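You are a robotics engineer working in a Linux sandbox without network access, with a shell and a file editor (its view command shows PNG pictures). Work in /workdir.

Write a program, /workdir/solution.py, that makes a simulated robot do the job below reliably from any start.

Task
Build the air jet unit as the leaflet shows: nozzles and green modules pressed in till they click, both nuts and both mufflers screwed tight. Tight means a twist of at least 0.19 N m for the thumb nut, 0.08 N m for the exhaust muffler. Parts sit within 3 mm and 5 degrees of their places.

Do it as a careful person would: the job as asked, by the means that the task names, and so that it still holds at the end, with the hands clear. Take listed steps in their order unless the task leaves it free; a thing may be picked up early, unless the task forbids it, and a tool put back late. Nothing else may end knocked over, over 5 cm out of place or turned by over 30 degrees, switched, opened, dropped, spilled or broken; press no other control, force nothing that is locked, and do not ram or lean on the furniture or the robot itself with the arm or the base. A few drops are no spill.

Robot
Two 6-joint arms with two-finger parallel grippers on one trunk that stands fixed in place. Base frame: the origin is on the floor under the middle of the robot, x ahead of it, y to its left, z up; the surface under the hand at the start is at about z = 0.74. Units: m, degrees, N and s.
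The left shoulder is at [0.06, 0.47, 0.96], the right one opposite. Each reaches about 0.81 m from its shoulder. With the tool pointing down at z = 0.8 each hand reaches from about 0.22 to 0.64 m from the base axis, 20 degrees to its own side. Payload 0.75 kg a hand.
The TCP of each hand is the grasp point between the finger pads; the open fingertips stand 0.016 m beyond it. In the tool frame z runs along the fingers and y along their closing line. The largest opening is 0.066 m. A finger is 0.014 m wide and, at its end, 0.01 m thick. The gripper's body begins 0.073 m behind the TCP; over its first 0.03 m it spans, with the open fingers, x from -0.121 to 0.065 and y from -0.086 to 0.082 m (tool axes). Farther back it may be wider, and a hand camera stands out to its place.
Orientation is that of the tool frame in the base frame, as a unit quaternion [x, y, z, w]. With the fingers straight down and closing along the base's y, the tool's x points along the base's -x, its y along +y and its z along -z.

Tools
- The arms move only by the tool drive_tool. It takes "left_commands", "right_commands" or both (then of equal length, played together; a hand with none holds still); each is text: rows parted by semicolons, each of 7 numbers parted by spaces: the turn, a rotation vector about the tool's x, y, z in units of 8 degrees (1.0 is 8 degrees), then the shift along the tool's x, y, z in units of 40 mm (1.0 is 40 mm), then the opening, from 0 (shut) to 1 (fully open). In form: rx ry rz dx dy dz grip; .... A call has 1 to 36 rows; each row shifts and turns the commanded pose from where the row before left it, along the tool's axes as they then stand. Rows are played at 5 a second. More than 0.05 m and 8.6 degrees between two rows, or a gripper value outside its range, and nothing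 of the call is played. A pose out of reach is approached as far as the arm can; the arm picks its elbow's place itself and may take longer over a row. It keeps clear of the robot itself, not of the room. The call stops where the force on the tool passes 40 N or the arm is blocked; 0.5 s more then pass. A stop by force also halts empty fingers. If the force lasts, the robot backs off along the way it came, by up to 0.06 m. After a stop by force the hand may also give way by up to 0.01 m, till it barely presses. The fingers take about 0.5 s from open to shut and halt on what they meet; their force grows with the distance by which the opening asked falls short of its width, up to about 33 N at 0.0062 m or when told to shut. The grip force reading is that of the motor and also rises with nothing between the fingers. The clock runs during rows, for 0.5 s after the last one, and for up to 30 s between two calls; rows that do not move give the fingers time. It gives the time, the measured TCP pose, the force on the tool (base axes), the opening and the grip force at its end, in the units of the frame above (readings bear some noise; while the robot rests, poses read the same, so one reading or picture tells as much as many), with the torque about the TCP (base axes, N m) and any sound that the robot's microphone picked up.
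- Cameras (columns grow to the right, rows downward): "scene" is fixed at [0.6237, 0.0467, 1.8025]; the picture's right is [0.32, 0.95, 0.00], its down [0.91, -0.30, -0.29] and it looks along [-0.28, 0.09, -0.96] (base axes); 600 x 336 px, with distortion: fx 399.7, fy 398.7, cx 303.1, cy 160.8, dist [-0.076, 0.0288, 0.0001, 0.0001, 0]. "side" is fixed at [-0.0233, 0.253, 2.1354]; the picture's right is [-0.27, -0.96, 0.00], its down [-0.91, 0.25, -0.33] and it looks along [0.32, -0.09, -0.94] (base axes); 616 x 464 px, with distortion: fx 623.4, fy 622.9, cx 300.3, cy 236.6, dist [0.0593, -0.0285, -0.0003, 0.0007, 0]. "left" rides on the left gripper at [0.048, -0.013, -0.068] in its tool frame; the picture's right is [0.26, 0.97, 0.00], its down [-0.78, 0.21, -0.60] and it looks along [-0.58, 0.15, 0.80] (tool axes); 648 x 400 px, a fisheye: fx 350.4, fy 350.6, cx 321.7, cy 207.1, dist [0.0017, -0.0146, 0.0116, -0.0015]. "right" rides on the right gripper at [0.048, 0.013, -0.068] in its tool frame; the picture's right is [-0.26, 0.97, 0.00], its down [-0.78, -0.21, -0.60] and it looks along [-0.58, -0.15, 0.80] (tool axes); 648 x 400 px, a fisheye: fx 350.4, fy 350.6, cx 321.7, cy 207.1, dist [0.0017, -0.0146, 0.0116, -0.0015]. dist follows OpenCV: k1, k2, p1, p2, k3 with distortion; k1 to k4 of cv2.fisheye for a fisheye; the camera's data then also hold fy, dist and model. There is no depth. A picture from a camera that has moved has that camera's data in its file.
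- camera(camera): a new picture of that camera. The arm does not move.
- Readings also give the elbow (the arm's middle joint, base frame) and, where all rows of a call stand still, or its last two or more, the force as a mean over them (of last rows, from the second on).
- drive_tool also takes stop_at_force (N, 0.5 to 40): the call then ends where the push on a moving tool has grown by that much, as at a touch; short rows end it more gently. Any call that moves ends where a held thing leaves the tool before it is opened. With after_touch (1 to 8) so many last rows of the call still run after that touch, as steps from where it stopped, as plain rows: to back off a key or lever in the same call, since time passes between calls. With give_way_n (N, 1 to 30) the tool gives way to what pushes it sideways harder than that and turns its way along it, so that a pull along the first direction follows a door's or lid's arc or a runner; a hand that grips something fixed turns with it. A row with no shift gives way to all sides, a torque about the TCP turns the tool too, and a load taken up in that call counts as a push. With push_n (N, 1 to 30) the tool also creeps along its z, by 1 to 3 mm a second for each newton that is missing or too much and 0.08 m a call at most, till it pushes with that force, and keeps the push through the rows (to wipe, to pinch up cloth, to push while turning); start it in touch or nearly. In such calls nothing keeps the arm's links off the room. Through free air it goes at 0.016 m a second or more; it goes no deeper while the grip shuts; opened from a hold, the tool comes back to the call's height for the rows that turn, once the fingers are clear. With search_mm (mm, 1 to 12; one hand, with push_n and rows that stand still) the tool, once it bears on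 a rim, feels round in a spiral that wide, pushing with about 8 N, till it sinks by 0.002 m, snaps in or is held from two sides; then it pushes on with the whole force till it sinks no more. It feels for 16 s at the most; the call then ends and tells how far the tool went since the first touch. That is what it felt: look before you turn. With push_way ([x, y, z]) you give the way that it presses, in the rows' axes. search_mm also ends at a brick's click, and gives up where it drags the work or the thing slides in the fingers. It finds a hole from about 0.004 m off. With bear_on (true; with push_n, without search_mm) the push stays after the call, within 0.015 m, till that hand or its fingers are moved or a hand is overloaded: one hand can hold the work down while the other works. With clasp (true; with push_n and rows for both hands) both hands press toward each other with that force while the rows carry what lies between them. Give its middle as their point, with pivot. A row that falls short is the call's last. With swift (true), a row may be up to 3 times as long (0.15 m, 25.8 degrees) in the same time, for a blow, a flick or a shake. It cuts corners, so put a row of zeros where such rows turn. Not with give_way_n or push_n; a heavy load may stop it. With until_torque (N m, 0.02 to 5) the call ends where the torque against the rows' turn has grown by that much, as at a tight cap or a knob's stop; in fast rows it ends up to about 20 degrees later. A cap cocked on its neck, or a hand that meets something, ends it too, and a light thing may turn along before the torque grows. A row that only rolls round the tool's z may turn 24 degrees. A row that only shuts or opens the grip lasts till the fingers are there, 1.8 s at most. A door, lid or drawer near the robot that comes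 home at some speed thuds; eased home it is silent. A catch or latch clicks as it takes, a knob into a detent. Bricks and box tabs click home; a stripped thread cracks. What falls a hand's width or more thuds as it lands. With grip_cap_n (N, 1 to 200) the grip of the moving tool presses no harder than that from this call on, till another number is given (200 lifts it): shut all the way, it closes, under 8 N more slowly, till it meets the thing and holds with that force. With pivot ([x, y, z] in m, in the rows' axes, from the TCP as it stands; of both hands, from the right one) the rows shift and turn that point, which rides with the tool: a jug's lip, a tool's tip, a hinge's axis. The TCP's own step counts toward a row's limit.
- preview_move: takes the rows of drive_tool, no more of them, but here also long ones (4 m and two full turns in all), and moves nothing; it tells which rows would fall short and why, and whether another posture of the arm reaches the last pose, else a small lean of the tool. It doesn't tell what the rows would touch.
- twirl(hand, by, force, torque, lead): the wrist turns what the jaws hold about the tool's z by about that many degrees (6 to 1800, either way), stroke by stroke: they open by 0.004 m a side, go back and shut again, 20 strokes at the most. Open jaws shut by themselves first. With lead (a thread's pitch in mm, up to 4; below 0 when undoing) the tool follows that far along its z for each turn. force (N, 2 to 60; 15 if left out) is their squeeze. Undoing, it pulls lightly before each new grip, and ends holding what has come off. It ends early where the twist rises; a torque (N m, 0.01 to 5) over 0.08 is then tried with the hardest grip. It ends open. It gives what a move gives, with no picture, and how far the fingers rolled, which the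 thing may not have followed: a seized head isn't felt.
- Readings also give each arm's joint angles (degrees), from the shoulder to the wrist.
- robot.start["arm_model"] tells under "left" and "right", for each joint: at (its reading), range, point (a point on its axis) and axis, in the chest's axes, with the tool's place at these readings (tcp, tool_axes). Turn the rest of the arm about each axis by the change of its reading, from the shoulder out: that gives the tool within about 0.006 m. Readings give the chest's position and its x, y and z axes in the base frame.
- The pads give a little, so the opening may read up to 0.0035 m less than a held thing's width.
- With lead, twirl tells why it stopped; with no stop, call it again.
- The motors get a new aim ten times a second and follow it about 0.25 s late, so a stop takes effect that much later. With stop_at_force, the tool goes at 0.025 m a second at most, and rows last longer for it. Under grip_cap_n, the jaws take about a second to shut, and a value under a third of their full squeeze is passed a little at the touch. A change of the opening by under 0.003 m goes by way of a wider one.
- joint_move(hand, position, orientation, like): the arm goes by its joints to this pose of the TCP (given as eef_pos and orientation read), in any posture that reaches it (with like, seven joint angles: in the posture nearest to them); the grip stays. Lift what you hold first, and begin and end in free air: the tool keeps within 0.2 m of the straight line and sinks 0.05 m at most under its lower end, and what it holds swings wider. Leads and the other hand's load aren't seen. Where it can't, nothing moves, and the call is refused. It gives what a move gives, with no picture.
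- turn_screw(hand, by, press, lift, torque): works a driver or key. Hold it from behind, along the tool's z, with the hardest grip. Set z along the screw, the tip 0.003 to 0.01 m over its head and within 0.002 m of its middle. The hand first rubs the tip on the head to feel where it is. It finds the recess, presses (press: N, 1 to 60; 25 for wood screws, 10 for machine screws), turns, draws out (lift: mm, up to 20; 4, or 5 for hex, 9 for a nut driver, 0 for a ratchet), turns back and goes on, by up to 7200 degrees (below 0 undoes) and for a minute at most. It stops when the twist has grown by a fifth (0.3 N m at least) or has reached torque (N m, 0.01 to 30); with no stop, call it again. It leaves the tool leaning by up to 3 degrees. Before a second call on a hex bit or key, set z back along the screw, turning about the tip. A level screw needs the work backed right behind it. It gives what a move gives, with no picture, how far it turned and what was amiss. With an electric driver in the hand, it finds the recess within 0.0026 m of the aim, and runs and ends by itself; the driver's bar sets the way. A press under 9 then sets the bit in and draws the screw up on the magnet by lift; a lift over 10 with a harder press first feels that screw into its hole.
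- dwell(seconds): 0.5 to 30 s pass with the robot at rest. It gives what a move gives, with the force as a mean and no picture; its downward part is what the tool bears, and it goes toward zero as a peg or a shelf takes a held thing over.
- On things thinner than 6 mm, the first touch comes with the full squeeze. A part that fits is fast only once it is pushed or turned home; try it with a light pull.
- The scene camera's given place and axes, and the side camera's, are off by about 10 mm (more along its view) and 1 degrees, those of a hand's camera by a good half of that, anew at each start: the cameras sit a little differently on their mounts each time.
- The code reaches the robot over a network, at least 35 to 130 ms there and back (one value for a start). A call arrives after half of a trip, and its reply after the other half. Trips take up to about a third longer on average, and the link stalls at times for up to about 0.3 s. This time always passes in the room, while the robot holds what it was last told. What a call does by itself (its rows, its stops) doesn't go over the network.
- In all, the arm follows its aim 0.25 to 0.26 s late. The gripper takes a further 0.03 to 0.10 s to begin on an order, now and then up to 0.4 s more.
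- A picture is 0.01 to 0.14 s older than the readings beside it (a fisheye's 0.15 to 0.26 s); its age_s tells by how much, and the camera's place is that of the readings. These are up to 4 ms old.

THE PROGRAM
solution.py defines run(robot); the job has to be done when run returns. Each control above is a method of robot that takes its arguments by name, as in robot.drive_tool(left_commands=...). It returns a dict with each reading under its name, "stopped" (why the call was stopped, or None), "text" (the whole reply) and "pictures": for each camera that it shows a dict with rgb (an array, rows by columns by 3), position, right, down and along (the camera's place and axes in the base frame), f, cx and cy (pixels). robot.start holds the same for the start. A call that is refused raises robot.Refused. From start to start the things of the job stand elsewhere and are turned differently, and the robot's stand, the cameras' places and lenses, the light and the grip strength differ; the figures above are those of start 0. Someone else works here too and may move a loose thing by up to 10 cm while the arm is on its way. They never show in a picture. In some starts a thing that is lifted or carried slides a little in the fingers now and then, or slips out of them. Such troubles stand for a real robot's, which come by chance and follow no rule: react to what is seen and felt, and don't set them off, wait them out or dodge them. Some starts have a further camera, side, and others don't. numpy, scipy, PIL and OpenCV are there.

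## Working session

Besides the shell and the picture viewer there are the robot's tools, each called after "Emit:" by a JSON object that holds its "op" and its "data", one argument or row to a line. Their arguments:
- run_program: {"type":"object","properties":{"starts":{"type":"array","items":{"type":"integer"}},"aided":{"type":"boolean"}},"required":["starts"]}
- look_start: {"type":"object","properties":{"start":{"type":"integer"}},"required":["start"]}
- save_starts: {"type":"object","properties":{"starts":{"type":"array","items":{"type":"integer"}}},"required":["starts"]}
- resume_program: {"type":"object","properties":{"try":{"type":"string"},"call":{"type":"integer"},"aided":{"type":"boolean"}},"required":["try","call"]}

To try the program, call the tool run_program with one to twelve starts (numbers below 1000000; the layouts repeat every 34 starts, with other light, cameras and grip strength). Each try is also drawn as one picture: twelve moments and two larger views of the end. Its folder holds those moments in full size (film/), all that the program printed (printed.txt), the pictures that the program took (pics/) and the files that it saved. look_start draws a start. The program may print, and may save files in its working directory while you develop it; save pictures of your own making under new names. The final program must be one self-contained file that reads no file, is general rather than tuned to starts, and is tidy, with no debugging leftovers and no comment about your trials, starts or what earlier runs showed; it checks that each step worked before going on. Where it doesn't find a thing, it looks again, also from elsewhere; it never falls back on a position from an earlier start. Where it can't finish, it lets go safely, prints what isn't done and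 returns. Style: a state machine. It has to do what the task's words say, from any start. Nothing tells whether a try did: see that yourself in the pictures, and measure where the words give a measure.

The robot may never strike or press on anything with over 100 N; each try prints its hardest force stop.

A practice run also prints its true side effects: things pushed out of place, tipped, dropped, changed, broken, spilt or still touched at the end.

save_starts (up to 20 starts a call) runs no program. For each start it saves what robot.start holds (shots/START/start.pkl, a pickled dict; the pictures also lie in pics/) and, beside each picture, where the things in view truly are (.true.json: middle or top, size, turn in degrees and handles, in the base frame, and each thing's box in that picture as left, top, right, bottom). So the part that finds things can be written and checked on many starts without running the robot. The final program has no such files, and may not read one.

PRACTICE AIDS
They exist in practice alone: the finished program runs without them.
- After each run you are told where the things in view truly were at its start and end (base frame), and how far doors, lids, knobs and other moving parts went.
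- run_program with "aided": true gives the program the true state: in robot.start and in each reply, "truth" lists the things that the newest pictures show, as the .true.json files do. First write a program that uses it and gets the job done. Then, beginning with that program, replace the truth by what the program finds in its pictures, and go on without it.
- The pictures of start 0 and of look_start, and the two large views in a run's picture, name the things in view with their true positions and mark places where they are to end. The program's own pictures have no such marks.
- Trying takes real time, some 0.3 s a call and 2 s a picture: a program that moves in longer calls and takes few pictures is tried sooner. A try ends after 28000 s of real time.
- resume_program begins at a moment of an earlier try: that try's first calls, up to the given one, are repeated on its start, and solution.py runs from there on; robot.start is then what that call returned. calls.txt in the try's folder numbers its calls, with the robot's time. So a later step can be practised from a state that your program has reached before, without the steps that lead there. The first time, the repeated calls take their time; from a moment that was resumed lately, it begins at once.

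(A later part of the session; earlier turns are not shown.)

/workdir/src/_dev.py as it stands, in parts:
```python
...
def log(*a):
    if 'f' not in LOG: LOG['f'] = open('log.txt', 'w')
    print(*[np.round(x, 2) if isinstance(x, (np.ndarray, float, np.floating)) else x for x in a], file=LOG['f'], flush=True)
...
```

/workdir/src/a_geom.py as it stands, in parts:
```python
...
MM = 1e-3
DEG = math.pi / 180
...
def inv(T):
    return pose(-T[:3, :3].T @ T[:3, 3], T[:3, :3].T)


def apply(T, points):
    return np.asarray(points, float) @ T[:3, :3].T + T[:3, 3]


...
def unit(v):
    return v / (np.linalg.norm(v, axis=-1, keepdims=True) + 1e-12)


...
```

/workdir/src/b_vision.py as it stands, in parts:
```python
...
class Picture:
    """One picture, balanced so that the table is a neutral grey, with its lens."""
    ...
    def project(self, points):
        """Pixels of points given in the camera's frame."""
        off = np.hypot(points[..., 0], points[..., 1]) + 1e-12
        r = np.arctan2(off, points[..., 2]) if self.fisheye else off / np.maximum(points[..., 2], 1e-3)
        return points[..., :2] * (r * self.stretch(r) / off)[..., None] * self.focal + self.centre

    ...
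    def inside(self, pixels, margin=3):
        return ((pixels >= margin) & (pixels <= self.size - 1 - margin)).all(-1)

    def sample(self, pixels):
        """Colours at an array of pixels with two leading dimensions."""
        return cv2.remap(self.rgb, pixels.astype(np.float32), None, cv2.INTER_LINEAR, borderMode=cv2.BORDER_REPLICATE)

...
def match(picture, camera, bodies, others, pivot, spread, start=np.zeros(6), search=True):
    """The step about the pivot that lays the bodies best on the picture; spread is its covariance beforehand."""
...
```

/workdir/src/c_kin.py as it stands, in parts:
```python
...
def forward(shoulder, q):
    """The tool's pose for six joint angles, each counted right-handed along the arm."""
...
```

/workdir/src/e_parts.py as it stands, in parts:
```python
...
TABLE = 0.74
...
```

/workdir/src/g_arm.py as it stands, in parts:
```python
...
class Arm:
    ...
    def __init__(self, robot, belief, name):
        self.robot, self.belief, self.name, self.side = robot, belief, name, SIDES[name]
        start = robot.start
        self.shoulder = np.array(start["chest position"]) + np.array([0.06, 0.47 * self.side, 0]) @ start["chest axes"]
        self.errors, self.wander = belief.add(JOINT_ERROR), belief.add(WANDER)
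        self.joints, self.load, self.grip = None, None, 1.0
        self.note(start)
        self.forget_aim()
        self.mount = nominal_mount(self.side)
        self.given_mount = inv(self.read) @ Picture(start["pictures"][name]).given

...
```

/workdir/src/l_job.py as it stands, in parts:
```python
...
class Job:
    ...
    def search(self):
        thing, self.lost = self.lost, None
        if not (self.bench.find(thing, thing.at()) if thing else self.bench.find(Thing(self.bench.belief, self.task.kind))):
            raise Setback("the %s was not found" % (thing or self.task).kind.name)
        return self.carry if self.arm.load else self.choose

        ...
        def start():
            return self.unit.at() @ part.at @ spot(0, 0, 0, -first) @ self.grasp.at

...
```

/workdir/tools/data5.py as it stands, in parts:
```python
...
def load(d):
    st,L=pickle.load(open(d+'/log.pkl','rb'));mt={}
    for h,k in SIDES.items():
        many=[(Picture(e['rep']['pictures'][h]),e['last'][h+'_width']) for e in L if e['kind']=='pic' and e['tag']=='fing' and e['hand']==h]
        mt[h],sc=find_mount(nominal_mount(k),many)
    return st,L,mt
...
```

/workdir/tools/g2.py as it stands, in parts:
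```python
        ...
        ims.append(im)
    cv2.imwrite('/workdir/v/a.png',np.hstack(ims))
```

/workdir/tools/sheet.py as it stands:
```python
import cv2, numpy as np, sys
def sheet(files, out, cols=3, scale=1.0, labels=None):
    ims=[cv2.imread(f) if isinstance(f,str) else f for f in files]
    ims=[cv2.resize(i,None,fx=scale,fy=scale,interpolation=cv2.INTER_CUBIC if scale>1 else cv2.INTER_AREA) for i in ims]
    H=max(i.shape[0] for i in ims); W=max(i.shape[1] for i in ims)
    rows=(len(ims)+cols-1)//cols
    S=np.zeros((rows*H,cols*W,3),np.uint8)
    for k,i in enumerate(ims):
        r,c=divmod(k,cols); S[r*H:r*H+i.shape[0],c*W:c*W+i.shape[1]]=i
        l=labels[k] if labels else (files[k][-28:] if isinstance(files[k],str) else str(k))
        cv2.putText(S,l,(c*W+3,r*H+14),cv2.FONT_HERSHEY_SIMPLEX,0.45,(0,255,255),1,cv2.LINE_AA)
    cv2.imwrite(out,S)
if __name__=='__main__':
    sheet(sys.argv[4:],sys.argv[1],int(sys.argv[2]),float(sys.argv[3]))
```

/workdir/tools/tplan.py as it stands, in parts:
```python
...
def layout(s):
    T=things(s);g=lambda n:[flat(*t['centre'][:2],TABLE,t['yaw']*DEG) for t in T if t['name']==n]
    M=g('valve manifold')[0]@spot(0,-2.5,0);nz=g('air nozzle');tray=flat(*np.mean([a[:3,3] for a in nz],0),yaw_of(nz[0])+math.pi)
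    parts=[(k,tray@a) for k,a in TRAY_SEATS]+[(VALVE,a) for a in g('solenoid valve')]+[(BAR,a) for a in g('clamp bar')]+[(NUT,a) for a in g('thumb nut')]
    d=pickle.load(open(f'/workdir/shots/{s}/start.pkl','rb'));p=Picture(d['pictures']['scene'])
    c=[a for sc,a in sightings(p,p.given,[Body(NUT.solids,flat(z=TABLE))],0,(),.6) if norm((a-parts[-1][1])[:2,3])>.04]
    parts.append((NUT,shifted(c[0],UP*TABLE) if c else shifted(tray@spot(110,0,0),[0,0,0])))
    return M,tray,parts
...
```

```bash
cd /workdir && cat > tools/jl.py <<'EOF'
import sys,re; sys.path[:0]=['/workdir/src','/workdir/tools']
from c_kin import *
SH=dict(l=np.array([.06,.47,.96]),r=np.array([.06,-.47,.96]))
def parse(run):
    out=[]
    for l in open(f'/workdir/runs/{run}/log.txt'):
        m=re.match(r'\s+J (\d+) (\w) (\d+) \[(.*?)\] \[(.*?)\] (\S+)',l)
        if m:
            q=np.array(m[4].split(),float);d=np.array(m[5].split(),float)
            out.append(('J',int(m[1]),m[2],int(m[3]),q,d,forward(SH[m[2]],q*DEG)[:3,3]/MM,float(m[6])))
        else: out.append(('T',l.rstrip()))
    return out
if __name__=='__main__':
    run,a,b=sys.argv[1],int(sys.argv[2]),int(sys.argv[3]);n=0;last=None
    np.set_printoptions(suppress=True,linewidth=200,formatter=dict(float=lambda v:'%5.2f'%v))
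    for e in parse(run):
        if e[0]=='J':
            n=e[1]
            if a<=n<=b and last: print(n,e[2],e[3],'dq',e[4]-last[4] if abs(e[4]-last[4]).max()<9 else '-','lead',e[5],'dp',np.round(e[6]-last[6],1),e[7])
            last=e
        elif a<=n<=b and not e[1].startswith('   pic'): print(e[1][:150])
EOF
python3 tools/jl.py 015_start1 157 164; python3 tools/jl.py 015_start6 355 385
```

```text
157 l 16 dq - lead [ 0.10  0.02 -0.71  0.03  0.29 -0.11] dp [112.10 185.80 -0.20] 13.1
   obs manifold 0.95 336 [ 0.2  -0.1   0.56] [0.04 0.12 0.04]
   load nozzle 0.91 49 [-0.38  0.21 -0.82] [-0.01 -0.16  0.01]
159 l 3 dq [-0.07  1.46 -0.06 -0.72 -0.97 -0.22] lead [-0.01 -0.68 -0.05  0.16 -0.55 -0.33] dp [-1.60 -2.10 -11.70] 13.1
160 l 1 dq [-0.03 -0.01 -0.08  0.55 -0.47 -0.31] lead [ 0.01 -2.07 -0.42 -0.00 -0.15  0.27] dp [ 2.60 -0.10  0.30] 13.1
   settled 1 [-0.32 -0.45  1.59] [-0.19  0.01 -0.16]
161 l 1 dq [-0.04 -0.06 -0.02  0.00 -0.16 -0.04] lead [ 0.05 -1.91 -0.40  0.08 -0.02  0.31] dp [ 0.50 -0.80  0.60] 13.1
   obs manifold 0.94 289 [ 0.02 -0.2   0.05] [ 0.04  0.18 -0.06]
   load nozzle 0.89 48 [-0.43  0.22 -0.8 ] [-0.08 -0.27  0.02]
   aligned [-1.01  0.43  1.12  0.    0.25 -0.13]
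STATE click call 162 t 303.5 fit nozzle
163 l 3 dq [ 0.58  1.94 -0.94 -0.25 -3.38  1.21] lead [-0.53 -3.85  0.54  0.34  3.37 -0.89] dp [12.50 -3.80 -12.20] 13.1
   STOP left [-1.8  0.6  3. ] the left tool went since the first touch: [0.0069, 0.0009, -0.0104] | stopped in row 3 (left hand): it sank and bears ag
   pressed 20 -1.42
   obs manifold 0.95 221 [-0.02 -0.01  0.02] [ 0.06  0.02 -0.04]
   load nozzle 0.89 50 [-0.79  0.34 -1.29] [0.03 1.25 0.01]
356 l 4 dq [ 0.02  2.91  1.37  0.03 -4.14 -0.88] lead [-0.10 -0.31 -0.39  0.13 -0.16 -0.26] dp [-0.70  1.90 -35.30] 40.0
357 l 1 dq [-0.04  0.22 -0.37 -0.50  0.13  0.22] lead [ 0.04 -1.05 -0.13  0.12 -0.67  0.34] dp [-1.30 -1.70 -0.30] 40.0
358 l 1 dq [ 0.01  0.02 -0.13  0.34 -0.17 -0.11] lead [-0.01 -0.85 -0.38  0.26 -0.14  0.08] dp [ 1.70 -0.40  0.40] 40.0
   settled 2 [-0.27  0.79 -0.91] [ 0.27 -0.15 -0.11]
359 l 1 dq [ 0.03  0.16 -0.22  0.19 -0.12 -0.04] lead [-0.03 -1.01 -0.15  0.04 -0.05  0.12] dp [ 1.30 -0.40 -0.50] 24.4
   shut 24.4 32.9 [-0.8  1.3  0.5]
STATE lift call 359 t 664.0 fit nut
360 l 8 dq [-0.08 -3.68 -1.13 -0.08  4.78  0.01] lead [ 0.08 -2.59 -0.82  0.08  0.39 -0.02] dp [-0.60 -1.20 41.80] 24.4
   load nut 0.79 61 [-0.78 -0.07 -0.02] [ 0.06 -0.4   0.01]
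STATE carry call 361 t 666.3 fit nut
   drop 0.1 [342.52  43.96 795.1 ] True
STATE align call 361 t 666.3 fit nut
362 l 12 dq - lead [ 0.20 -0.44  0.07  0.04 -0.62 -0.25] dp [ 1.20 65.30 37.70] 24.4
   obs manifold 0.83 378 [ 0.7   0.74 -0.04] [ 0.16 -0.15  0.09]
   load nut 0.78 56 [-0.66 -0.03 -0.14] [-0.1  -0.    0.02]
364 l 3 dq [ 0.04  0.83  0.61 -0.28 -1.96  0.08] lead [ 0.02 -0.72  0.36 -0.17 -0.45  0.39] dp [ 0.50 -1.60 -10.40] 24.4
   settled 0 [-0.23  0.54  0.39] [-0.14 -0.1  -0.08]
365 l 1 dq [-0.03  0.02  0.41 -0.05 -0.59  0.25] lead [ 0.06 -0.61 -0.23 -0.12  0.25  0.10] dp [-0.50  0.00 -2.10] 24.4
   obs manifold 0.82 356 [0.3  0.22 0.01] [ 0.17 -0.13  0.09]
   load nut 0.71 55 [-0.64 -0.05 -0.2 ] [-0.04  0.2  -0.  ]
   aligned [-0.05  0.3   2.38  0.02 -0.15  0.22]
STATE start_thread call 366 t 672.0 fit nut
367 l 3 dq [ 0.05 -0.66  2.80 -0.01 -3.92  0.47] lead [ 0.00  0.05 -3.02 -0.11  4.17 -0.37] dp [-0.10  1.00 -7.40] 24.3
   STOP left [ 1.4 -0.7  9.5] the left tool went since the first touch: [-0.0002, 0.0003, -0.001]
   pressed 7 4.78
SETBACK call 367 start_thread the nut did not find its thread
STATE recover call 367 t 690.1 fit nut
368 l 5 dq [-0.49 -2.46 -0.80 -0.36  6.02  0.73] lead [ 0.49 -3.11 -2.68  0.36  0.20 -0.75] dp [-10.80  6.00 25.60] 24.3
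STATE carry call 368 t 691.7 fit nut
   drop 0.1 [342.93  43.94 795.1 ] True
STATE align call 368 t 691.7 fit nut
369 l 8 dq [-0.07  2.25 -2.26  0.26 -1.28 -0.92] lead [ 0.79 -0.74 -0.07  0.40  0.24 -0.82] dp [ 7.10 -10.10 -9.20] 24.3
   obs manifold 0.53 235 [-3.43  2.46 -0.55] [ 0.6   0.08 -1.37]
   load nut 0.87 62 [-1.42  0.02 -0.26] [-0.15 -0.08  0.02]
371 l 3 dq [-0.03  0.49  0.44  0.38  0.17  0.08] lead [ 0.48 -0.72  0.78  0.04 -0.85  0.29] dp [-1.50  4.00 -6.40] 24.3
372 l 1 dq [ 0.07 -0.01  0.04  0.31  0.63 -0.56] lead [-0.07 -0.72 -0.54  0.29 -0.20 -0.23] dp [ 0.00  2.90 -0.00] 24.3
373 l 1 dq [-0.06  0.01 -0.05 -0.16 -0.43  0.16] lead [ 0.06 -0.74 -0.46  0.12 -0.19  0.30] dp [ 0.10 -2.00  0.10] 24.3
374 l 1 dq [ 0.03 -0.03  0.35 -0.49 -0.68  0.33] lead [ 0.49 -2.21  0.39 -0.05 -0.51  0.32] dp [-0.80 -1.10 -1.40] 24.3
375 l 1 dq [ 0.04 -0.04  0.04  0.77  0.37 -0.68] lead [-0.03 -0.68 -0.54  0.16 -0.14 -0.09] dp [ 1.60  2.80  0.20] 24.3
376 l 1 dq [-0.04 -0.06  0.12 -0.21 -0.42  0.46] lead [ 0.03 -0.67 -0.62 -0.06 -0.11  0.07] dp [-0.30 -1.30 -0.10] 24.3
   unsettled [0.9  0.14 0.41] [-0.44  0.19  0.23]
377 l 1 dq [ 0.00  0.02 -0.05  0.00  0.02  0.00] lead [ 0.03 -0.69 -0.57 -0.12 -0.17  0.17] dp [ 0.10 -0.10  0.10] 24.3
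   obs manifold 0.85 378 [-2.38  1.36  0.88] [ 0.26 -0.22 -1.08]
   load nut 0.82 59 [-1.35  0.01 -0.36] [-0.15  0.04  0.02]
   aligned [-3.08  1.15  0.41 -0.25  0.29 -0.54]
379 l 1 dq [ 0.01 -0.01  0.01 -0.37  0.48  0.97] lead [ 0.02 -0.80 -0.39 -0.29  0.17  0.04] dp [-1.90  0.80  0.10] 24.3
380 l 1 dq [ 0.00 -0.73  0.91 -0.07 -0.85 -0.27] lead [ 0.00 -1.85  0.11  0.07 -0.47 -0.42] dp [-0.50  0.30  2.00] 24.3
   settled 2 [ 0.53  0.07 -1.53] [-0.05 -0.08  0.15]
381 l 1 dq [ 0.01 -0.04  0.08  0.00 -0.05  0.01] lead [-0.00 -1.87 -0.03  0.07 -0.30 -0.37] dp [-0.00  0.20 -0.00] 24.3
   obs manifold 0.83 358 [-0.83  0.34  0.23] [ 0.09 -0.17 -0.57]
   load nut 0.79 61 [-1.48  0.02 -0.19] [-0.15 -0.07  0.03]
   aligned [-1.29  0.22 -1.22  0.13  0.08 -0.24]
383 l 1 dq [-0.02 -0.03  0.08 -0.11 -0.10  0.19] lead [ 0.02 -0.70 -0.55 -0.25  0.34  0.36] dp [-0.50 -0.30 -0.10] 24.3
   settled 1 [-0.14  0.47 -1.1 ] [ 0.18 -0.1   0.02]
384 l 1 dq [-0.02  0.08 -0.13  0.06  0.20 -0.05] lead [ 0.05 -0.79 -0.42 -0.28  0.03  0.38] dp [-0.10  0.10 -0.10] 24.3
   obs manifold 0.84 369 [-0.04  0.43 -0.04] [ 0.08 -0.14 -0.3 ]
   load nut 0.8 61 [-1.43  0.01 -0.23] [-0.17 -0.07  0.02]
   aligned [-0.86  0.29 -1.    0.13 -0.07 -0.19]
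STATE start_thread call 385 t 705.1 fit nut
```

```bash
cd /workdir && cat > /tmp/a.py <<'EOF'
import sys; sys.path[:0]=['/workdir/tools']
from jl import *
np.set_printoptions(suppress=True,linewidth=200,formatter=dict(float=lambda v:'%5.2f'%v))
for run in ('015_start4','015_start6','015_start8'):
    E=parse(run);Js=[];miss=None
    for e in E:
        if e[0]=='J': Js.append(e);continue
        l=e[1]
        if l.startswith('STATE'): kind=l.split()[-1];state=l.split()[1]
        if 'aligned' in l:
            a=np.array(re.search(r'\[(.*)\]',l)[1].split(),float);r=unit((Js[-1][6]-SH[Js[-1][2]]*1e3)[:2]);Rm=np.array([r,[-r[1],r[0]]]);off=-Rm@a[:2];p0=Js[-1][6]
        if l.startswith('   lower') and state=='sink' or 'pressed' in l:
            print(run[-6:],kind,Js[-1][2],'off0',off,'now',off+Rm@(Js[-1][6]-p0)[:2],'dq',(Js[-1][4]-Js[-2][4])[:5],l.split('[')[0].strip())
        if 'sunk' in l: print('        sunk',Rm@np.array(re.search(r'\[(.*)\]',l)[1].split(),float)[:2]*0+np.array(re.search(r'\[(.*)\]',l)[1].split(),float)[:2])
EOF
python3 /tmp/a.py | cut -c1-130
```

```text
start4 nozzle l off0 [-0.54 -0.59] now [-0.40 -0.15] dq [ 0.10  1.79  0.38  0.07 -2.32] pressed 20 0.12
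start4 nozzle l off0 [ 0.63 -1.05] now [ 0.15 -0.88] dq [ 0.06  0.43  2.07  0.14 -4.21] pressed 20 0.51
start4 nozzle l off0 [-0.52  0.03] now [ 0.24  0.17] dq [ 0.10  1.05  0.27 -0.16 -1.59] pressed 20 0.49
start4 nozzle l off0 [-0.55 -0.05] now [ 0.39 -0.18] dq [ 0.02  1.18  0.11 -0.04 -1.44] pressed 20 0.02
start4 valve l off0 [ 0.20 -0.02] now [-0.30  0.37] dq [-0.06  0.70 -0.03  0.35 -0.38] lower 4.92 4.55
start4 valve l off0 [ 0.20 -0.02] now [ 0.26  0.64] dq [ 0.01  0.62  0.01  0.14 -0.72] lower 0.42 0.41
start4 valve l off0 [ 0.20 -0.02] now [ 0.38  0.71] dq [ 0.01  0.02 -0.02  0.00 -0.01] lower -1 0.34
        sunk [-0.36  0.41]
start4 valve l off0 [-0.31  0.08] now [-0.10 -0.40] dq [ 0.01  0.63 -0.01 -0.17 -0.60] lower 3.2 2.96
start4 valve l off0 [-0.31  0.08] now [-0.28 -0.00] dq [ 0.09  0.42  0.01 -0.07 -0.35] lower -1 -0.07
        sunk [-0.41  0.10]
start4 valve l off0 [-0.23 -0.62] now [ 0.43 -0.01] dq [ 0.05  0.33  0.10  0.12 -0.67] lower 3.07 4.4
start4 valve l off0 [-0.23 -0.62] now [ 0.32 -0.20] dq [-0.03  0.55 -0.08  0.03 -0.30] lower -1 0.53
        sunk [ 0.24  0.43]
start4 valve l off0 [-0.69  0.29] now [ 0.91  0.06] dq [-0.03  0.45  0.11  0.08 -1.05] lower 5.38 5.52
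start4 valve l off0 [-0.69  0.29] now [ 0.73  0.01] dq [ 0.03  0.66 -0.12 -0.09 -0.31] lower 0.88 0.56
start4 valve l off0 [-0.69  0.29] now [ 0.50  0.24] dq [ 0.06  0.00  0.18 -0.08 -0.28] lower -1 -0.24
        sunk [ 0.15  0.78]
start4 bar l off0 [ 0.77 -0.41] now [ 1.50 -0.71] dq [-0.14  0.59 -0.02  0.30 -0.56] lower 19.97 20.15
start4 bar l off0 [ 0.77 -0.41] now [ 1.57 -0.77] dq [-0.01  0.46  0.13  0.04 -0.59] lower 15.47 16.13
start4 bar l off0 [ 0.77 -0.41] now [ 1.48 -0.86] dq [-0.01  0.54  0.18  0.04 -0.71] lower 10.97 11.31
start4 bar l off0 [ 0.77 -0.41] now [ 1.92 -1.04] dq [-0.02  0.24  0.06  0.02 -0.42] lower 6.47 9.2
start4 bar l off0 [ 0.77 -0.41] now [ 2.00 -1.64] dq [-0.58  1.18 -0.63  1.32  0.39] pressed 7 2.95
start4 bar l off0 [ 0.77 -0.41] now [ 2.23 -1.55] dq [-0.04  0.03 -0.05  0.14  0.02] lower -1 2.92
        sunk [ 1.35  0.67]
start4 nut l off0 [-0.23  0.26] now [-0.14  0.13] dq [ 0.04  1.61  0.03 -0.08 -1.19] pressed 7 4.76
start4 nut l off0 [ 1.34  1.26] now [ 2.01  6.10] dq [ 0.93 -0.04 -0.39 -0.11  0.63] pressed 7 20.83
start4 nut l off0 [ 1.58 -0.20] now [-0.03  7.99] dq [ 1.88 -0.82  1.26 -0.72 -1.71] pressed 7 21.08
start4 nut l off0 [-0.42  7.40] now [ 4.99  3.76] dq [-0.45  0.70 -1.06 -0.41  0.17] pressed 7 21.27
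start4 nut l off0 [ 2.10  0.99] now [ 9.28  8.72] dq [ 1.62  0.97 -1.33 -0.40  0.03] pressed 7 20.93
start6 nozzle l off0 [-0.24  0.16] now [-0.00  0.50] dq [ 0.01  1.07  0.85  0.03 -2.57] pressed 20 -1.18
start6 nozzle l off0 [ 1.14  0.20] now [ 0.90  1.36] dq [ 0.24  1.01  1.47 -0.28 -3.69] pressed 20 -1.82
start6 nozzle l off0 [-0.76  0.27] now [ 0.47  0.64] dq [ 0.06  1.44  0.98 -0.15 -3.55] pressed 20 -1.1
start6 nozzle l off0 [ 0.30  0.42] now [ 0.46  0.55] dq [-0.09  1.70  0.63  0.18 -2.77] pressed 20 -1.01
start6 valve l off0 [-0.51  0.73] now [ 0.51  0.92] dq [ 0.04  0.50  0.04 -0.06 -0.79] lower 4.76 4.83
start6 valve l off0 [-0.51  0.73] now [ 0.59  0.34] dq [-0.10  0.54 -0.05  0.08 -0.40] lower 0.26 0.51
start6 valve l off0 [-0.51  0.73] now [ 0.57  0.34] dq [ 0.00  0.02  0.00  0.00 -0.01] lower -1 0.4
        sunk [-0.15 -0.47]
start6 valve l off0 [ 0.26 -0.28] now [ 1.16 -0.15] dq [ 0.04  0.22  0.03 -0.07 -0.50] lower 3.19 5.66
start6 valve l off0 [ 0.26 -0.28] now [ 1.44 -0.08] dq [-0.03  0.01 -0.01  0.11 -0.07] lower -1 5.68
start6 valve l off0 [ 0.26 -0.28] now [-1.70 -1.40] dq [-0.62 -0.80  3.13  1.33 -4.58] pressed 7 -0.08
start6 valve l off0 [ 0.26 -0.28] now [-1.35 -1.28] dq [ 0.05  0.01 -0.01 -0.10 -0.09] lower -1 -0.08
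        sunk [-0.40  1.75]
start6 valve l off0 [-0.22  0.80] now [ 1.31  0.85] dq [ 0.00  0.42 -0.05  0.02 -0.69] lower 4.63 6.14
start6 valve l off0 [-0.22  0.80] now [ 1.05  0.28] dq [ 0.00  0.12  0.10 -0.22 -0.23] lower 0.13 4.81
start6 valve l off0 [-0.22  0.80] now [ 0.58  0.61] dq [-0.17  0.28  0.85  0.61 -1.84] pressed 7 -0.19
start6 valve l off0 [-0.22  0.80] now [ 0.57  0.61] dq [ 0.00 -0.02  0.00  0.00  0.02] lower -1 -0.1
        sunk [-0.44 -0.48]
start6 valve l off0 [-0.58 -0.63] now [-0.54 -1.17] dq [ 0.00  0.94 -0.04 -0.24 -0.74] lower 1.08 -0.78
start6 valve l off0 [-0.58 -0.63] now [-0.62 -1.24] dq [-0.01 -0.01  0.02  0.00 -0.01] lower -1 -0.79
        sunk [-0.47  1.59]
start6 bar l off0 [-0.03  0.40] now [-1.19 -0.31] dq [-0.04  0.37  0.64 -0.16 -1.13] lower 18.95 18.11
start6 bar l off0 [-0.03  0.40] now [-1.35 -0.18] dq [ 0.01  0.52  0.34  0.00 -0.97] lower 14.45 12.78
start6 bar l off0 [-0.03  0.40] now [-0.65 -0.26] dq [-0.01  0.50 -0.07 -0.01 -0.43] lower 9.95 9.35
start6 bar l off0 [-0.03  0.40] now [-0.59 -0.55] dq [-0.05  0.31  0.32  0.01 -0.87] lower 5.45 5.64
start6 bar l off0 [-0.03  0.40] now [-0.23 -0.51] dq [ 0.05  0.42  0.23 -0.14 -0.87] lower 0.95 1.63
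start6 bar l off0 [-0.03  0.40] now [ 0.09 -0.42] dq [-0.04  0.21 -0.05  0.14 -0.16] lower -1 0.23
        sunk [ 0.42 -0.12]
start6 nut l off0 [ 0.28 -0.12] now [-0.60  0.40] dq [ 0.05 -0.66  2.80 -0.01 -3.92] pressed 7 4.78
start6 nut l off0 [ 0.71  0.56] now [-0.52  0.14] dq [ 0.05 -0.28  2.71 -0.31 -3.96] pressed 7 5.3
        sunk [ 0.27 -0.26]
start6 nut l off0 [-0.35 -0.32] now [-0.82  0.48] dq [ 0.11  0.78  1.30 -0.01 -3.05] pressed 7 4.22
start6 nut l off0 [ 0.53  0.71] now [-1.28 -0.06] dq [-0.26  0.14  1.98  0.21 -3.64] pressed 7 5.09
        sunk [-0.30 -0.17]
start6 module l off0 [-0.29 -0.25] now [ 0.21  0.37] dq [ 0.19  1.00  0.10 -0.35 -1.12] pressed 20 -0.29
start6 module l off0 [-0.01 -0.71] now [-0.73  0.23] dq [ 0.08  0.04  2.14  0.05 -3.71] pressed 20 0.25
start6 module l off0 [-1.13  0.62] now [ 0.17  0.60] dq [ 0.01  1.09  0.35 -0.04 -1.92] pressed 20 0.09
start6 module l off0 [-1.13  0.07] now [ 0.05  0.28] dq [ 0.04  1.00  0.61 -0.08 -2.34] pressed 20 0.16
start6 muffler r off0 [-0.19  0.57] now [-0.94  0.43] dq [-0.36 -3.60  8.90  1.02 -8.79] pressed 7 3.43
start6 muffler r off0 [-0.33  0.31] now [-0.91  0.32] dq [-0.10 -1.19  3.63  0.26 -3.99] pressed 7 3.24
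        sunk [-0.13  0.20]
start6 muffler l off0 [-0.05  0.09] now [ 0.32  0.83] dq [ 0.42  0.25  1.04 -0.89 -2.41] pressed 7 2.77
start8 nozzle l off0 [ 0.93 -0.01] now [ 0.98  0.29] dq [ 0.02  1.56  0.12  0.08 -1.53] pressed 20 -1.19
start8 nozzle l off0 [ 0.36 -0.47] now [ 0.80 -0.19] dq [-0.12  1.52  0.63  0.52 -2.68] pressed 20 -0.94
start8 nozzle l off0 [ 0.34 -0.55] now [ 1.06 -0.46] dq [ 0.39  2.28  0.02 -2.15 -1.84] pressed 20 -1.16
start8 nozzle l off0 [-0.26 -0.32] now [ 0.89  0.13] dq [ 0.22  2.09 -0.01 -0.33 -2.00] pressed 20 -0.6
start8 valve l off0 [-0.23  0.42] now [ 0.67 -0.05] dq [ 0.01  0.44  0.13 -0.18 -0.89] lower 4.14 4.46
start8 valve l off0 [-0.23  0.42] now [ 0.79  0.02] dq [ 0.01  0.04 -0.02  0.00 -0.03] lower -0.36 4.14
start8 valve l off0 [-0.23  0.42] now [ 0.59  0.03] dq [ 0.11  0.76 -0.46 -0.34  0.27] pressed 7 -0.09
start8 valve l off0 [-0.23  0.42] now [ 0.60  0.03] dq [ 0.00  0.01  0.00  0.00 -0.01] lower -1 -0.2
        sunk [-0.48 -0.36]
start8 valve l off0 [ 0.19 -0.25] now [ 0.03  0.41] dq [ 0.01  0.55 -0.02  0.24 -0.38] lower 4.21 4.02
start8 valve l off0 [ 0.19 -0.25] now [ 0.19 -0.25] dq [-0.09  0.52  0.01  0.03 -0.52] lower -0.29 0.11
start8 valve l off0 [ 0.19 -0.25] now [ 0.31 -0.25] dq [ 0.00  0.04 -0.03  0.00 -0.01] lower -1 -0.1
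        sunk [-0.11 -0.26]
start8 valve l off0 [ 0.13  0.41] now [ 0.14 -0.04] dq [ 0.10  0.49  0.03 -0.45 -0.52] lower 4.59 5.19
start8 valve l off0 [ 0.13  0.41] now [ 0.30  0.05] dq [-0.02  0.21  0.07  0.18 -0.36] lower 0.09 3.59
start8 valve l off0 [ 0.13  0.41] now [ 0.26  0.11] dq [ 0.15  0.71 -0.23 -0.45 -0.16] pressed 7 -0.62
start8 valve l off0 [ 0.13  0.41] now [ 0.35  0.32] dq [ 0.05 -0.11  0.26  0.02 -0.48] lower -1 -0.74
        sunk [-0.14 -0.30]
start8 valve l off0 [ 0.40  0.28] now [ 0.88 -0.12] dq [-0.06  0.45 -0.05  0.02 -0.41] lower 3.32 4.55
start8 valve l off0 [ 0.40  0.28] now [ 0.19  0.05] dq [-0.01  0.78 -0.02  0.12 -0.43] lower -1 -0.42
        sunk [-0.12 -0.09]
start8 bar l off0 [ 0.16 -0.25] now [ 0.68 -0.25] dq [ 0.05  0.64 -0.06 -0.13 -0.46] lower 20.87 20.9
start8 bar l off0 [ 0.16 -0.25] now [ 1.02 -0.32] dq [-0.01  0.65  0.11  0.01 -0.76] lower 16.37 15.78
start8 bar l off0 [ 0.16 -0.25] now [ 1.24 -0.26] dq [ 0.01  0.63  0.12  0.00 -0.75] lower 11.87 10.76
start8 bar l off0 [ 0.16 -0.25] now [ 1.61 -0.56] dq [-0.04  0.22 -0.04  0.00 -0.19] lower 7.37 9.25
start8 bar l off0 [ 0.16 -0.25] now [ 1.72 -0.41] dq [ 0.02  0.05 -0.03  0.00 -0.01] lower 2.87 9.04
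start8 bar l off0 [ 0.16 -0.25] now [ 2.04 -1.21] dq [ 0.06  1.21  0.29 -0.47 -1.59] pressed 7 -0.88
start8 bar l off0 [ 0.16 -0.25] now [ 1.73 -1.33] dq [-0.02  0.00 -0.03  0.01  0.15] lower -1 -0.77
        sunk [ 1.86  0.16]
start8 nut l off0 [ 0.69 -0.88] now [-0.10 -0.63] dq [ 0.05  0.70  0.83 -0.04 -1.67] pressed 7 5.04
        sunk [-0.13 -0.42]
start8 nut l off0 [-0.04 -1.04] now [-0.42 -0.13] dq [ 0.30  0.75  1.39 -0.32 -3.26] pressed 7 4.72
```

```bash
cd /workdir && python3 tools/jl.py 015_start1 165 169 | grep -v "obs\|load\|part"; python3 tools/jl.py 015_start6 420 422| grep -v "obs\|load\|part"; python3 tools/jl.py 015_start6 724 727| grep -v "obs\|load\|part"; python3 tools/jl.py 015_start6 793 806 | grep -v "obs\|load\|part" | cut -c1-250;  python3 tools/jl.py 015_start8 328 333 | grep -v "obs\|load\|part"; grep STOP runs/015_start6/log.txt | tail -3 | cut -c1-250
```

```text
165 l 3 dq [ 0.12 -0.71  1.40 -0.34 -2.49  1.10] lead [-0.12 -0.40 -1.89  0.33  2.44 -1.11] dp [ 1.60 -0.80  0.10] 13.1
   STOP left [-1.1  0.5  9.9] the left tool went since the first touch: [-0.0001, -0.0004, 0.0002]
   pressed 28 -0.55
STATE release call 166 t 332.8 fit nozzle
167 l 2 dq [ 0.10  0.08 -0.07  0.14 -0.13  0.02] lead [-0.09 -1.18 -0.44 -0.14  0.08 -0.02] dp [ 1.30  0.60 -0.40] 21.7
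168 l 7 dq [-0.03 -2.84 -0.34  0.40  5.34 -1.14] lead [ 0.03 -3.11 -1.91 -0.41  0.16  1.15] dp [-6.80  5.40 24.90] 21.7
420 l 3 dq [ 0.11  0.78  1.30 -0.01 -3.05  1.35] lead [-0.38 -0.94 -1.49 -0.06  3.09 -1.17] dp [ 0.10  0.90 -9.80] 24.4
   STOP left [-0.3 -0.6  7.2] the left tool went since the first touch: [-0.0001, 0.0001, -0.001]
   pressed 7 4.22
SETBACK call 420 start_thread the nut did not find its thread
STATE recover call 420 t 789.6 fit nut
421 l 5 dq [ 0.07 -4.64 -1.91  0.11  8.51 -0.22] lead [-0.07 -2.30 -1.43 -0.08 -0.43  0.19] dp [-5.00  4.10 36.20] 24.4
STATE carry call 421 t 791.2 fit nut
   drop 0.1 [344.73 256.36 795.1 ] True
STATE align call 421 t 791.2 fit nut
422 l 4 dq [ 0.06  2.87 -0.30  0.32 -3.69 -1.66] lead [-0.41 -0.33 -0.88 -0.02  0.03  0.03] dp [ 8.30 -4.40 -16.70] 24.4
724 r 3 dq [-0.36 -3.60  8.90  1.02 -8.79 -1.46] lead [ 0.33  3.01 -8.83 -0.91  8.48  1.67] dp [-0.30 -0.70 -7.70] 15.7
   STOP right [1.6 9.5 4.4] the right tool went since the first touch: [-0.0002, -0.0009, -0.0003]
   pressed 7 3.43
SETBACK call 724 start_thread the muffler did not find its thread
STATE recover call 724 t 1348.0 fit muffler
725 r 7 dq - lead [ 2.04 -4.33 -0.77  0.32 -1.61 -0.12] dp [13.80 -20.40 45.80] 15.6
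STATE carry call 725 t 1350.0 fit muffler
   drop 0.9 [396.79  35.02 762.3 ] True
STATE align call 725 t 1350.0 fit muffler
726 r 9 dq [ 1.05  4.53 -2.77 -1.37 -2.18  1.76] lead [ 1.64 -0.61 -0.16  0.54 -0.12 -0.49] dp [-0.10 11.10 -31.30] 15.6
793 l 3 dq [ 0.42  0.25  1.04 -0.89 -2.41  1.20] lead [-0.39 -0.83 -1.50  0.74  2.18 -0.99] dp [ 0.70  0.40 -5.80] 15.7
   STOP left [-1.1  0.6 13.8] the left tool went since the first touch: [-0.0008, 0.0011, -0.0035]
   pressed 7 2.77
SETBACK call 793 start_thread the muffler did not find its thread
STATE recover call 793 t 1464.7 fit muffler
794 l 7 dq - lead [ 1.08 -5.62 -2.34  0.19  0.16 -0.06] dp [-18.60  1.70 35.30] 17.5
STATE carry call 794 t 1466.7 fit muffler
   drop 0.0 [403.41 258.   762.3 ] True
STATE align call 794 t 1466.7 fit muffler
795 l 9 dq [ 1.15 -6.04 -2.84  0.45  3.73 -0.50] lead [-0.05  8.00  3.39  0.42 -11.29 -0.69] dp [18.40 -0.80 53.40] 0.2
   STOP left [0.1 0.1 0.2] stopped in row 6 (left hand): the held thing left the tool; the commanded pose is now the measured one
SETBACK call 795 align the muffler has left the fingers
STATE recover call 795 t 1468.5 fit muffler
796 l 2 dq [ 0.00 -0.02  0.03 -0.29  0.03  0.14] lead [-0.00 -0.87 -0.53  0.29 -0.09 -0.14] dp [-0.70 -0.60  0.00] 27.3
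797 l 2 dq [-0.02 -0.01  0.01  0.00  0.00 -0.02] lead [ 0.02 -0.88 -0.51  0.00 -0.05  0.02] dp [-0.10 -0.10  0.00] 27.3
STATE choose call 797 t 1470.8 fit muffler
STATE search call 797 t 1470.8 fit muffler
798 l 15 dq - lead [-0.20 -0.50 -0.34  0.20 -0.06 -0.54] dp [-291.70 31.00 94.50] 27.3
799 l 1 dq [-0.02 -0.02  0.04  0.00 -0.01 -0.02] lead [-0.23 -0.60 -0.16  0.19  0.06 -0.36] dp [-0.10  0.10 -0.10] 27.3
   sighted muffler 0.93 0.38 0.04 0.0
   sighted muffler 0.86 0.19 -0.09 0.0
   sighted muffler 0.86 0.38 0.28 0.0
801 r 13 dq - lead [-0.09 -0.85 -0.45  0.22 -0.05  0.02] dp [74.00 -418.70 -90.50] 66.2
   sighted muffler 0.87 0.26 -0.12 0.0
   sighted muffler 0.83 0.4 -0.14 0.0
   sighted muffler 0.79 0.42 -0.2 0.0
803 r 11 dq - lead [-0.28 -0.34 -0.10  0.06 -0.25 -0.39] dp [-67.10 -168.20 93.50] 66.2
804 l 14 dq - lead [29.70 -3.04 13.20 -0.09 -12.28 -0.29] dp [ 6.40 616.90 -37.00] 65.9
   STOP left [ 0.4  1.  -1.5] the left upper arm leant on something, up to 33 N | stops so far: 1 | stopped in row 7 (left hand): the arm was blocked 
SETBACK call 804 search the left hand was stopped on its way
STATE recover call 804 t 1485.6 fit muffler
805 l 2 dq [-0.09  0.06 -0.13 -0.01  0.07 -0.10] lead [ 0.10 -0.32 -0.36  0.01 -0.13  0.10] dp [-0.10 -0.50  0.50] 65.9
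STATE choose call 805 t 1486.7 fit muffler
STATE search call 805 t 1486.7 fit muffler
   sighted muffler 0.93 0.38 0.04 0.0
   sighted muffler 0.86 0.19 -0.09 0.0
   sighted muffler 0.86 0.38 0.28 0.0
806 l 7 dq [-7.96  2.58 -8.59 -0.15  3.96 -0.56] lead [ 0.43 -0.52 -0.61  0.07  0.35  0.07] dp [-14.00 -34.80 34.50] 65.9
328 l 3 dq [ 0.30  0.75  1.39 -0.32 -3.26  1.47] lead [-0.49 -0.95 -1.51  0.51  3.16 -1.75] dp [ 0.10  1.00 -9.50] 24.8
   STOP left [-2.8 -1.8  8.5] the left tool went since the first touch: [0.0, 0.0001, -0.001]
   pressed 7 4.72
SETBACK call 328 start_thread the nut did not find its thread
STATE recover call 328 t 629.3 fit nut
329 l 5 dq [-0.23 -2.55 -1.74 -0.37  8.00 -0.04] lead [ 0.24 -4.46 -1.62  0.43  0.19 -0.04] dp [-9.60  2.90 21.60] 24.9
STATE carry call 329 t 630.9 fit nut
   drop 0.1 [371.01 310.57 795.1 ] True
STATE align call 329 t 630.9 fit nut
330 l 4 dq [ 0.98  0.11 -0.14  1.12 -2.14 -1.71] lead [-0.63  0.37 -1.18 -0.23 -0.87  0.03] dp [11.30  3.90  0.00] 24.4
SETBACK call 331 align the manifold is not where it was
STATE recover call 331 t 632.4 fit nut
332 l 3 dq [-0.14 -1.48 -1.80  0.39  3.73 -0.29] lead [ 0.03 -2.51 -0.52 -0.19  0.43  0.12] dp [ 2.10 -0.60 16.30] 17.2
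STATE search call 332 t 634.2 fit nut
333 l 11 dq [ 0.50 -1.60 -0.76 -0.23  0.32 -0.01] lead [-12.77  0.43 -16.57 -0.65 16.40  0.34] dp [ 6.90 -0.70 13.20] 0.1
   STOP left [-0.1  0.2  0.3] stopped in row 1 (left hand): the held thing left the tool; the commanded pose is now the measured one
SETBACK call 333 search the nut has left the fingers
STATE recover call 333 t 635.0 fit nut
   STOP left [ 0.9  1.5 -2.2] the left upper arm leant on something, up to 32 N | hardest press of base, trunk or arm so far: 35 N | stops so far: 6 | stopped in row 8 (left hand): the arm was blocked (upper arm on something outside); the commanded p
   STOP left [ 0.   1.8 -2.1] the left upper arm leant on something, up to 32 N | hardest press of base, trunk or arm so far: 35 N | stops so far: 7 | stopped in row 7 (left hand): the arm was blocked (upper arm on something outside); the commanded p
   STOP left [ 0.   2.9 -2.3] the left upper arm leant on something, up to 51 N | hardest press of base, trunk or arm so far: 50 N | stops so far: 8 | stopped in row 5 (left hand): the arm was blocked (upper arm on something outside); the commanded p
```

```bash
cd /workdir && grep " J 79[89] \| J 80[0-9] \| J 81[0-6] " runs/015_start6/log.txt; grep -c . runs/015_start6/calls.txt; ls runs/015_start6/film; python3 - <<'EOF'
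import pickle
s=pickle.load(open('/workdir/shots/6/start.pkl','rb'));print(s['chest position'],s['chest axes'])
EOF
```

```text
      J 798 l 15 [-74.6  -30.76  44.23  -1.07  78.76  -2.19] [-0.2  -0.5  -0.34  0.2  -0.06 -0.54] 27.3
      J 799 l 1 [-74.62 -30.78  44.27  -1.07  78.75  -2.21] [-0.23 -0.6  -0.16  0.19  0.06 -0.36] 27.3
      J 801 r 13 [72.31 10.67 20.69 -2.66 60.16 -5.21] [-0.09 -0.85 -0.45  0.22 -0.05  0.02] 66.2
      J 803 r 11 [ 76.65 -30.81  43.72  -2.7   78.73  -4.51] [-0.28 -0.34 -0.1   0.06 -0.25 -0.39] 66.2
      J 804 l 14 [-67.18 -32.65  52.28  -0.97  74.33  -2.14] [ 29.7   -3.04  13.2   -0.09 -12.28  -0.29] 65.9
      J 805 l 2 [-67.27 -32.59  52.15  -0.98  74.4   -2.24] [ 0.1  -0.32 -0.36  0.01 -0.13  0.1 ] 65.9
      J 806 l 7 [-75.23 -30.01  43.56  -1.13  78.36  -2.8 ] [ 0.43 -0.52 -0.61  0.07  0.35  0.07] 65.9
      J 807 r 13 [72.67 10.26 20.93 -3.01 60.29 -4.68] [-0.46 -0.44 -0.69  0.38 -0.17 -0.52] 66.2
      J 809 r 11 [ 76.5  -29.9   42.34  -2.66  79.05  -4.12] [-0.13 -1.25  1.28  0.22 -0.57 -0.78] 66.2
      J 810 l 14 [-65.98 -32.75  53.2   -1.01  73.19  -2.41] [ 28.5   -2.94  12.28  -0.05 -11.14   0.28] 65.9
      J 811 l 2 [-65.99 -32.7   53.11  -1.01  73.24  -2.42] [ 0.01 -0.31 -0.41  0.   -0.09  0.01] 65.9
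      J 812 l 7 [-74.58 -30.09  43.52  -1.25  78.67  -2.13] [-0.22 -0.44 -0.57  0.19  0.04 -0.3 ] 65.9
      J 813 r 13 [72.35 10.37 20.23 -2.96 60.72 -4.15] [-0.14 -0.55  0.01  0.33 -0.6  -1.05] 66.2
      J 815 r 11 [ 74.8  -30.45  43.13  -2.78  78.63  -5.86] [ 1.57 -0.7   0.49  0.33 -0.15  0.66] 66.2
      J 816 l 14 [-66.29 -32.68  52.82  -1.18  73.54  -2.27] [ 28.81  -3.01  12.67   0.12 -11.49  -0.47] 65.9
842
00_0s.png
01_49s.png
02_97s.png
03_174s.png
04_250s.png
05_401s.png
06_554s.png
07_813s.png
08_956s.png
09_1179s.png
10_1384s.png
11_1571s.png
[-0.0, -0.0001, 0.96] [[1.0, 0.0, 0.0], [0.0, 1.0, 0.0], [0.0, 0.0, 1.0]]
```

View /workdir/runs/015_start6/film.png

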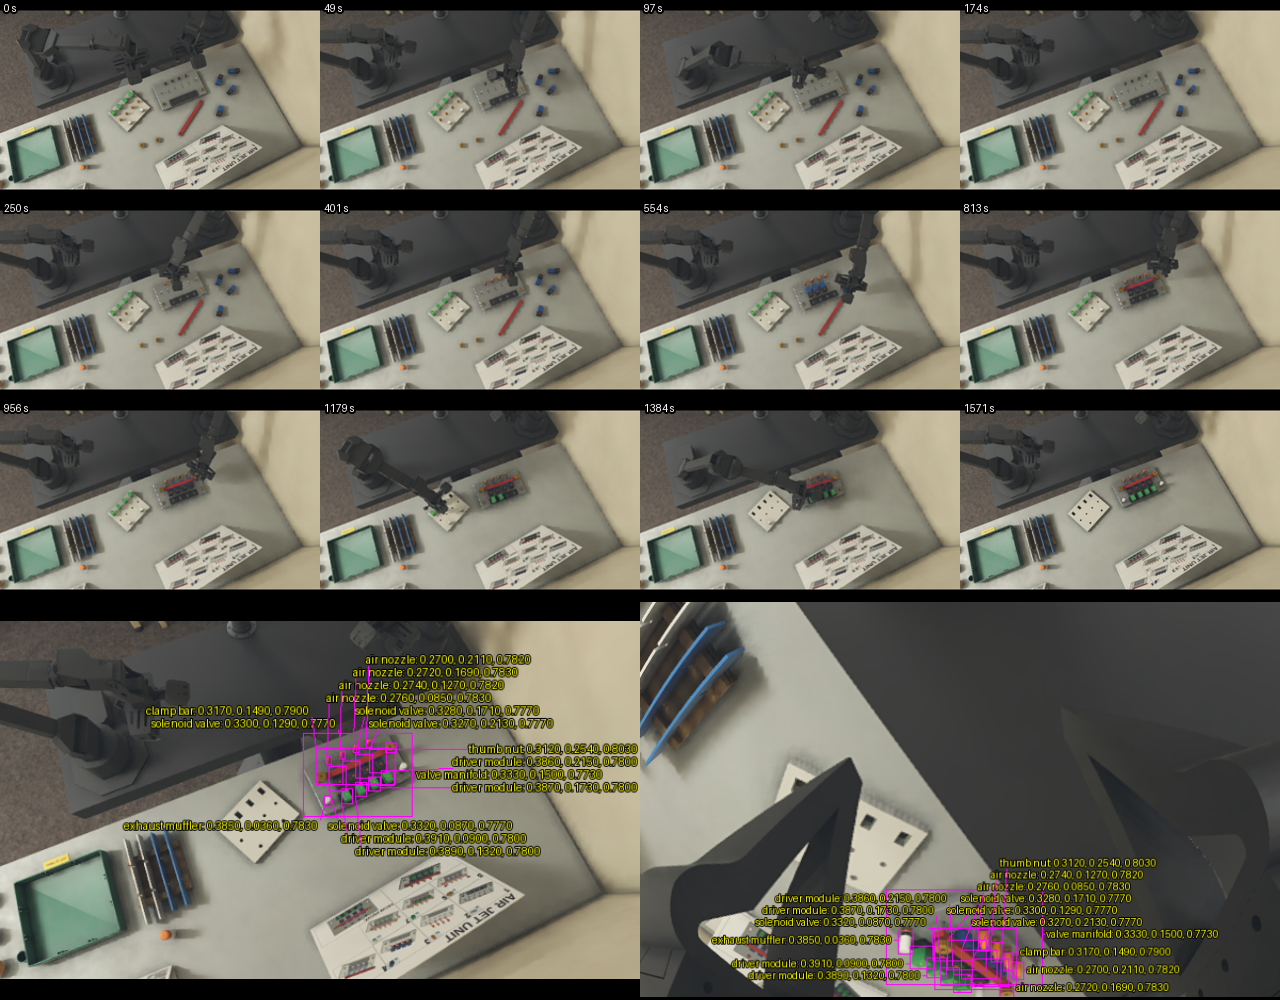

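```bash
cd /workdir && cat > /tmp/w.py <<'EOF'
import sys; sys.path[:0]=['/workdir/tools']
from geo2 import *
ims=[]
for s in range(34):
    st=pickle.load(open(f'/workdir/shots/{s}/start.pkl','rb'));p=Picture(st['pictures']['scene'])
    g=np.stack(np.meshgrid(np.arange(-.2,.9,.005),np.arange(.2,1.05,.005),[TABLE],indexing='ij'),-1)[:,:,0]
    px=p.project(apply(inv(p.given),g));im=p.sample(px)*p.inside(px,0)[...,None];im=np.ascontiguousarray(np.clip(im[...,::-1]*255,0,255).astype(np.uint8))
    P=lambda x,y:(int((y-.2)/.005),int((x+.2)/.005))
    cv2.circle(im,P(.06,.47),3,(0,0,255),-1);cv2.circle(im,P(.06,.47),20,(0,0,255));cv2.circle(im,P(.06,.47),40,(0,255,255));cv2.putText(im,str(s),(2,14),0,.5,(0,255,0));ims.append(im)
ims+=[ims[0]*0]*2
cv2.imwrite('/workdir/v/a.png',np.vstack([np.hstack(ims[k:k+9]) for k in range(0,36,9)]))
EOF
python3 /tmp/w.py
```

```text
(no output)
```

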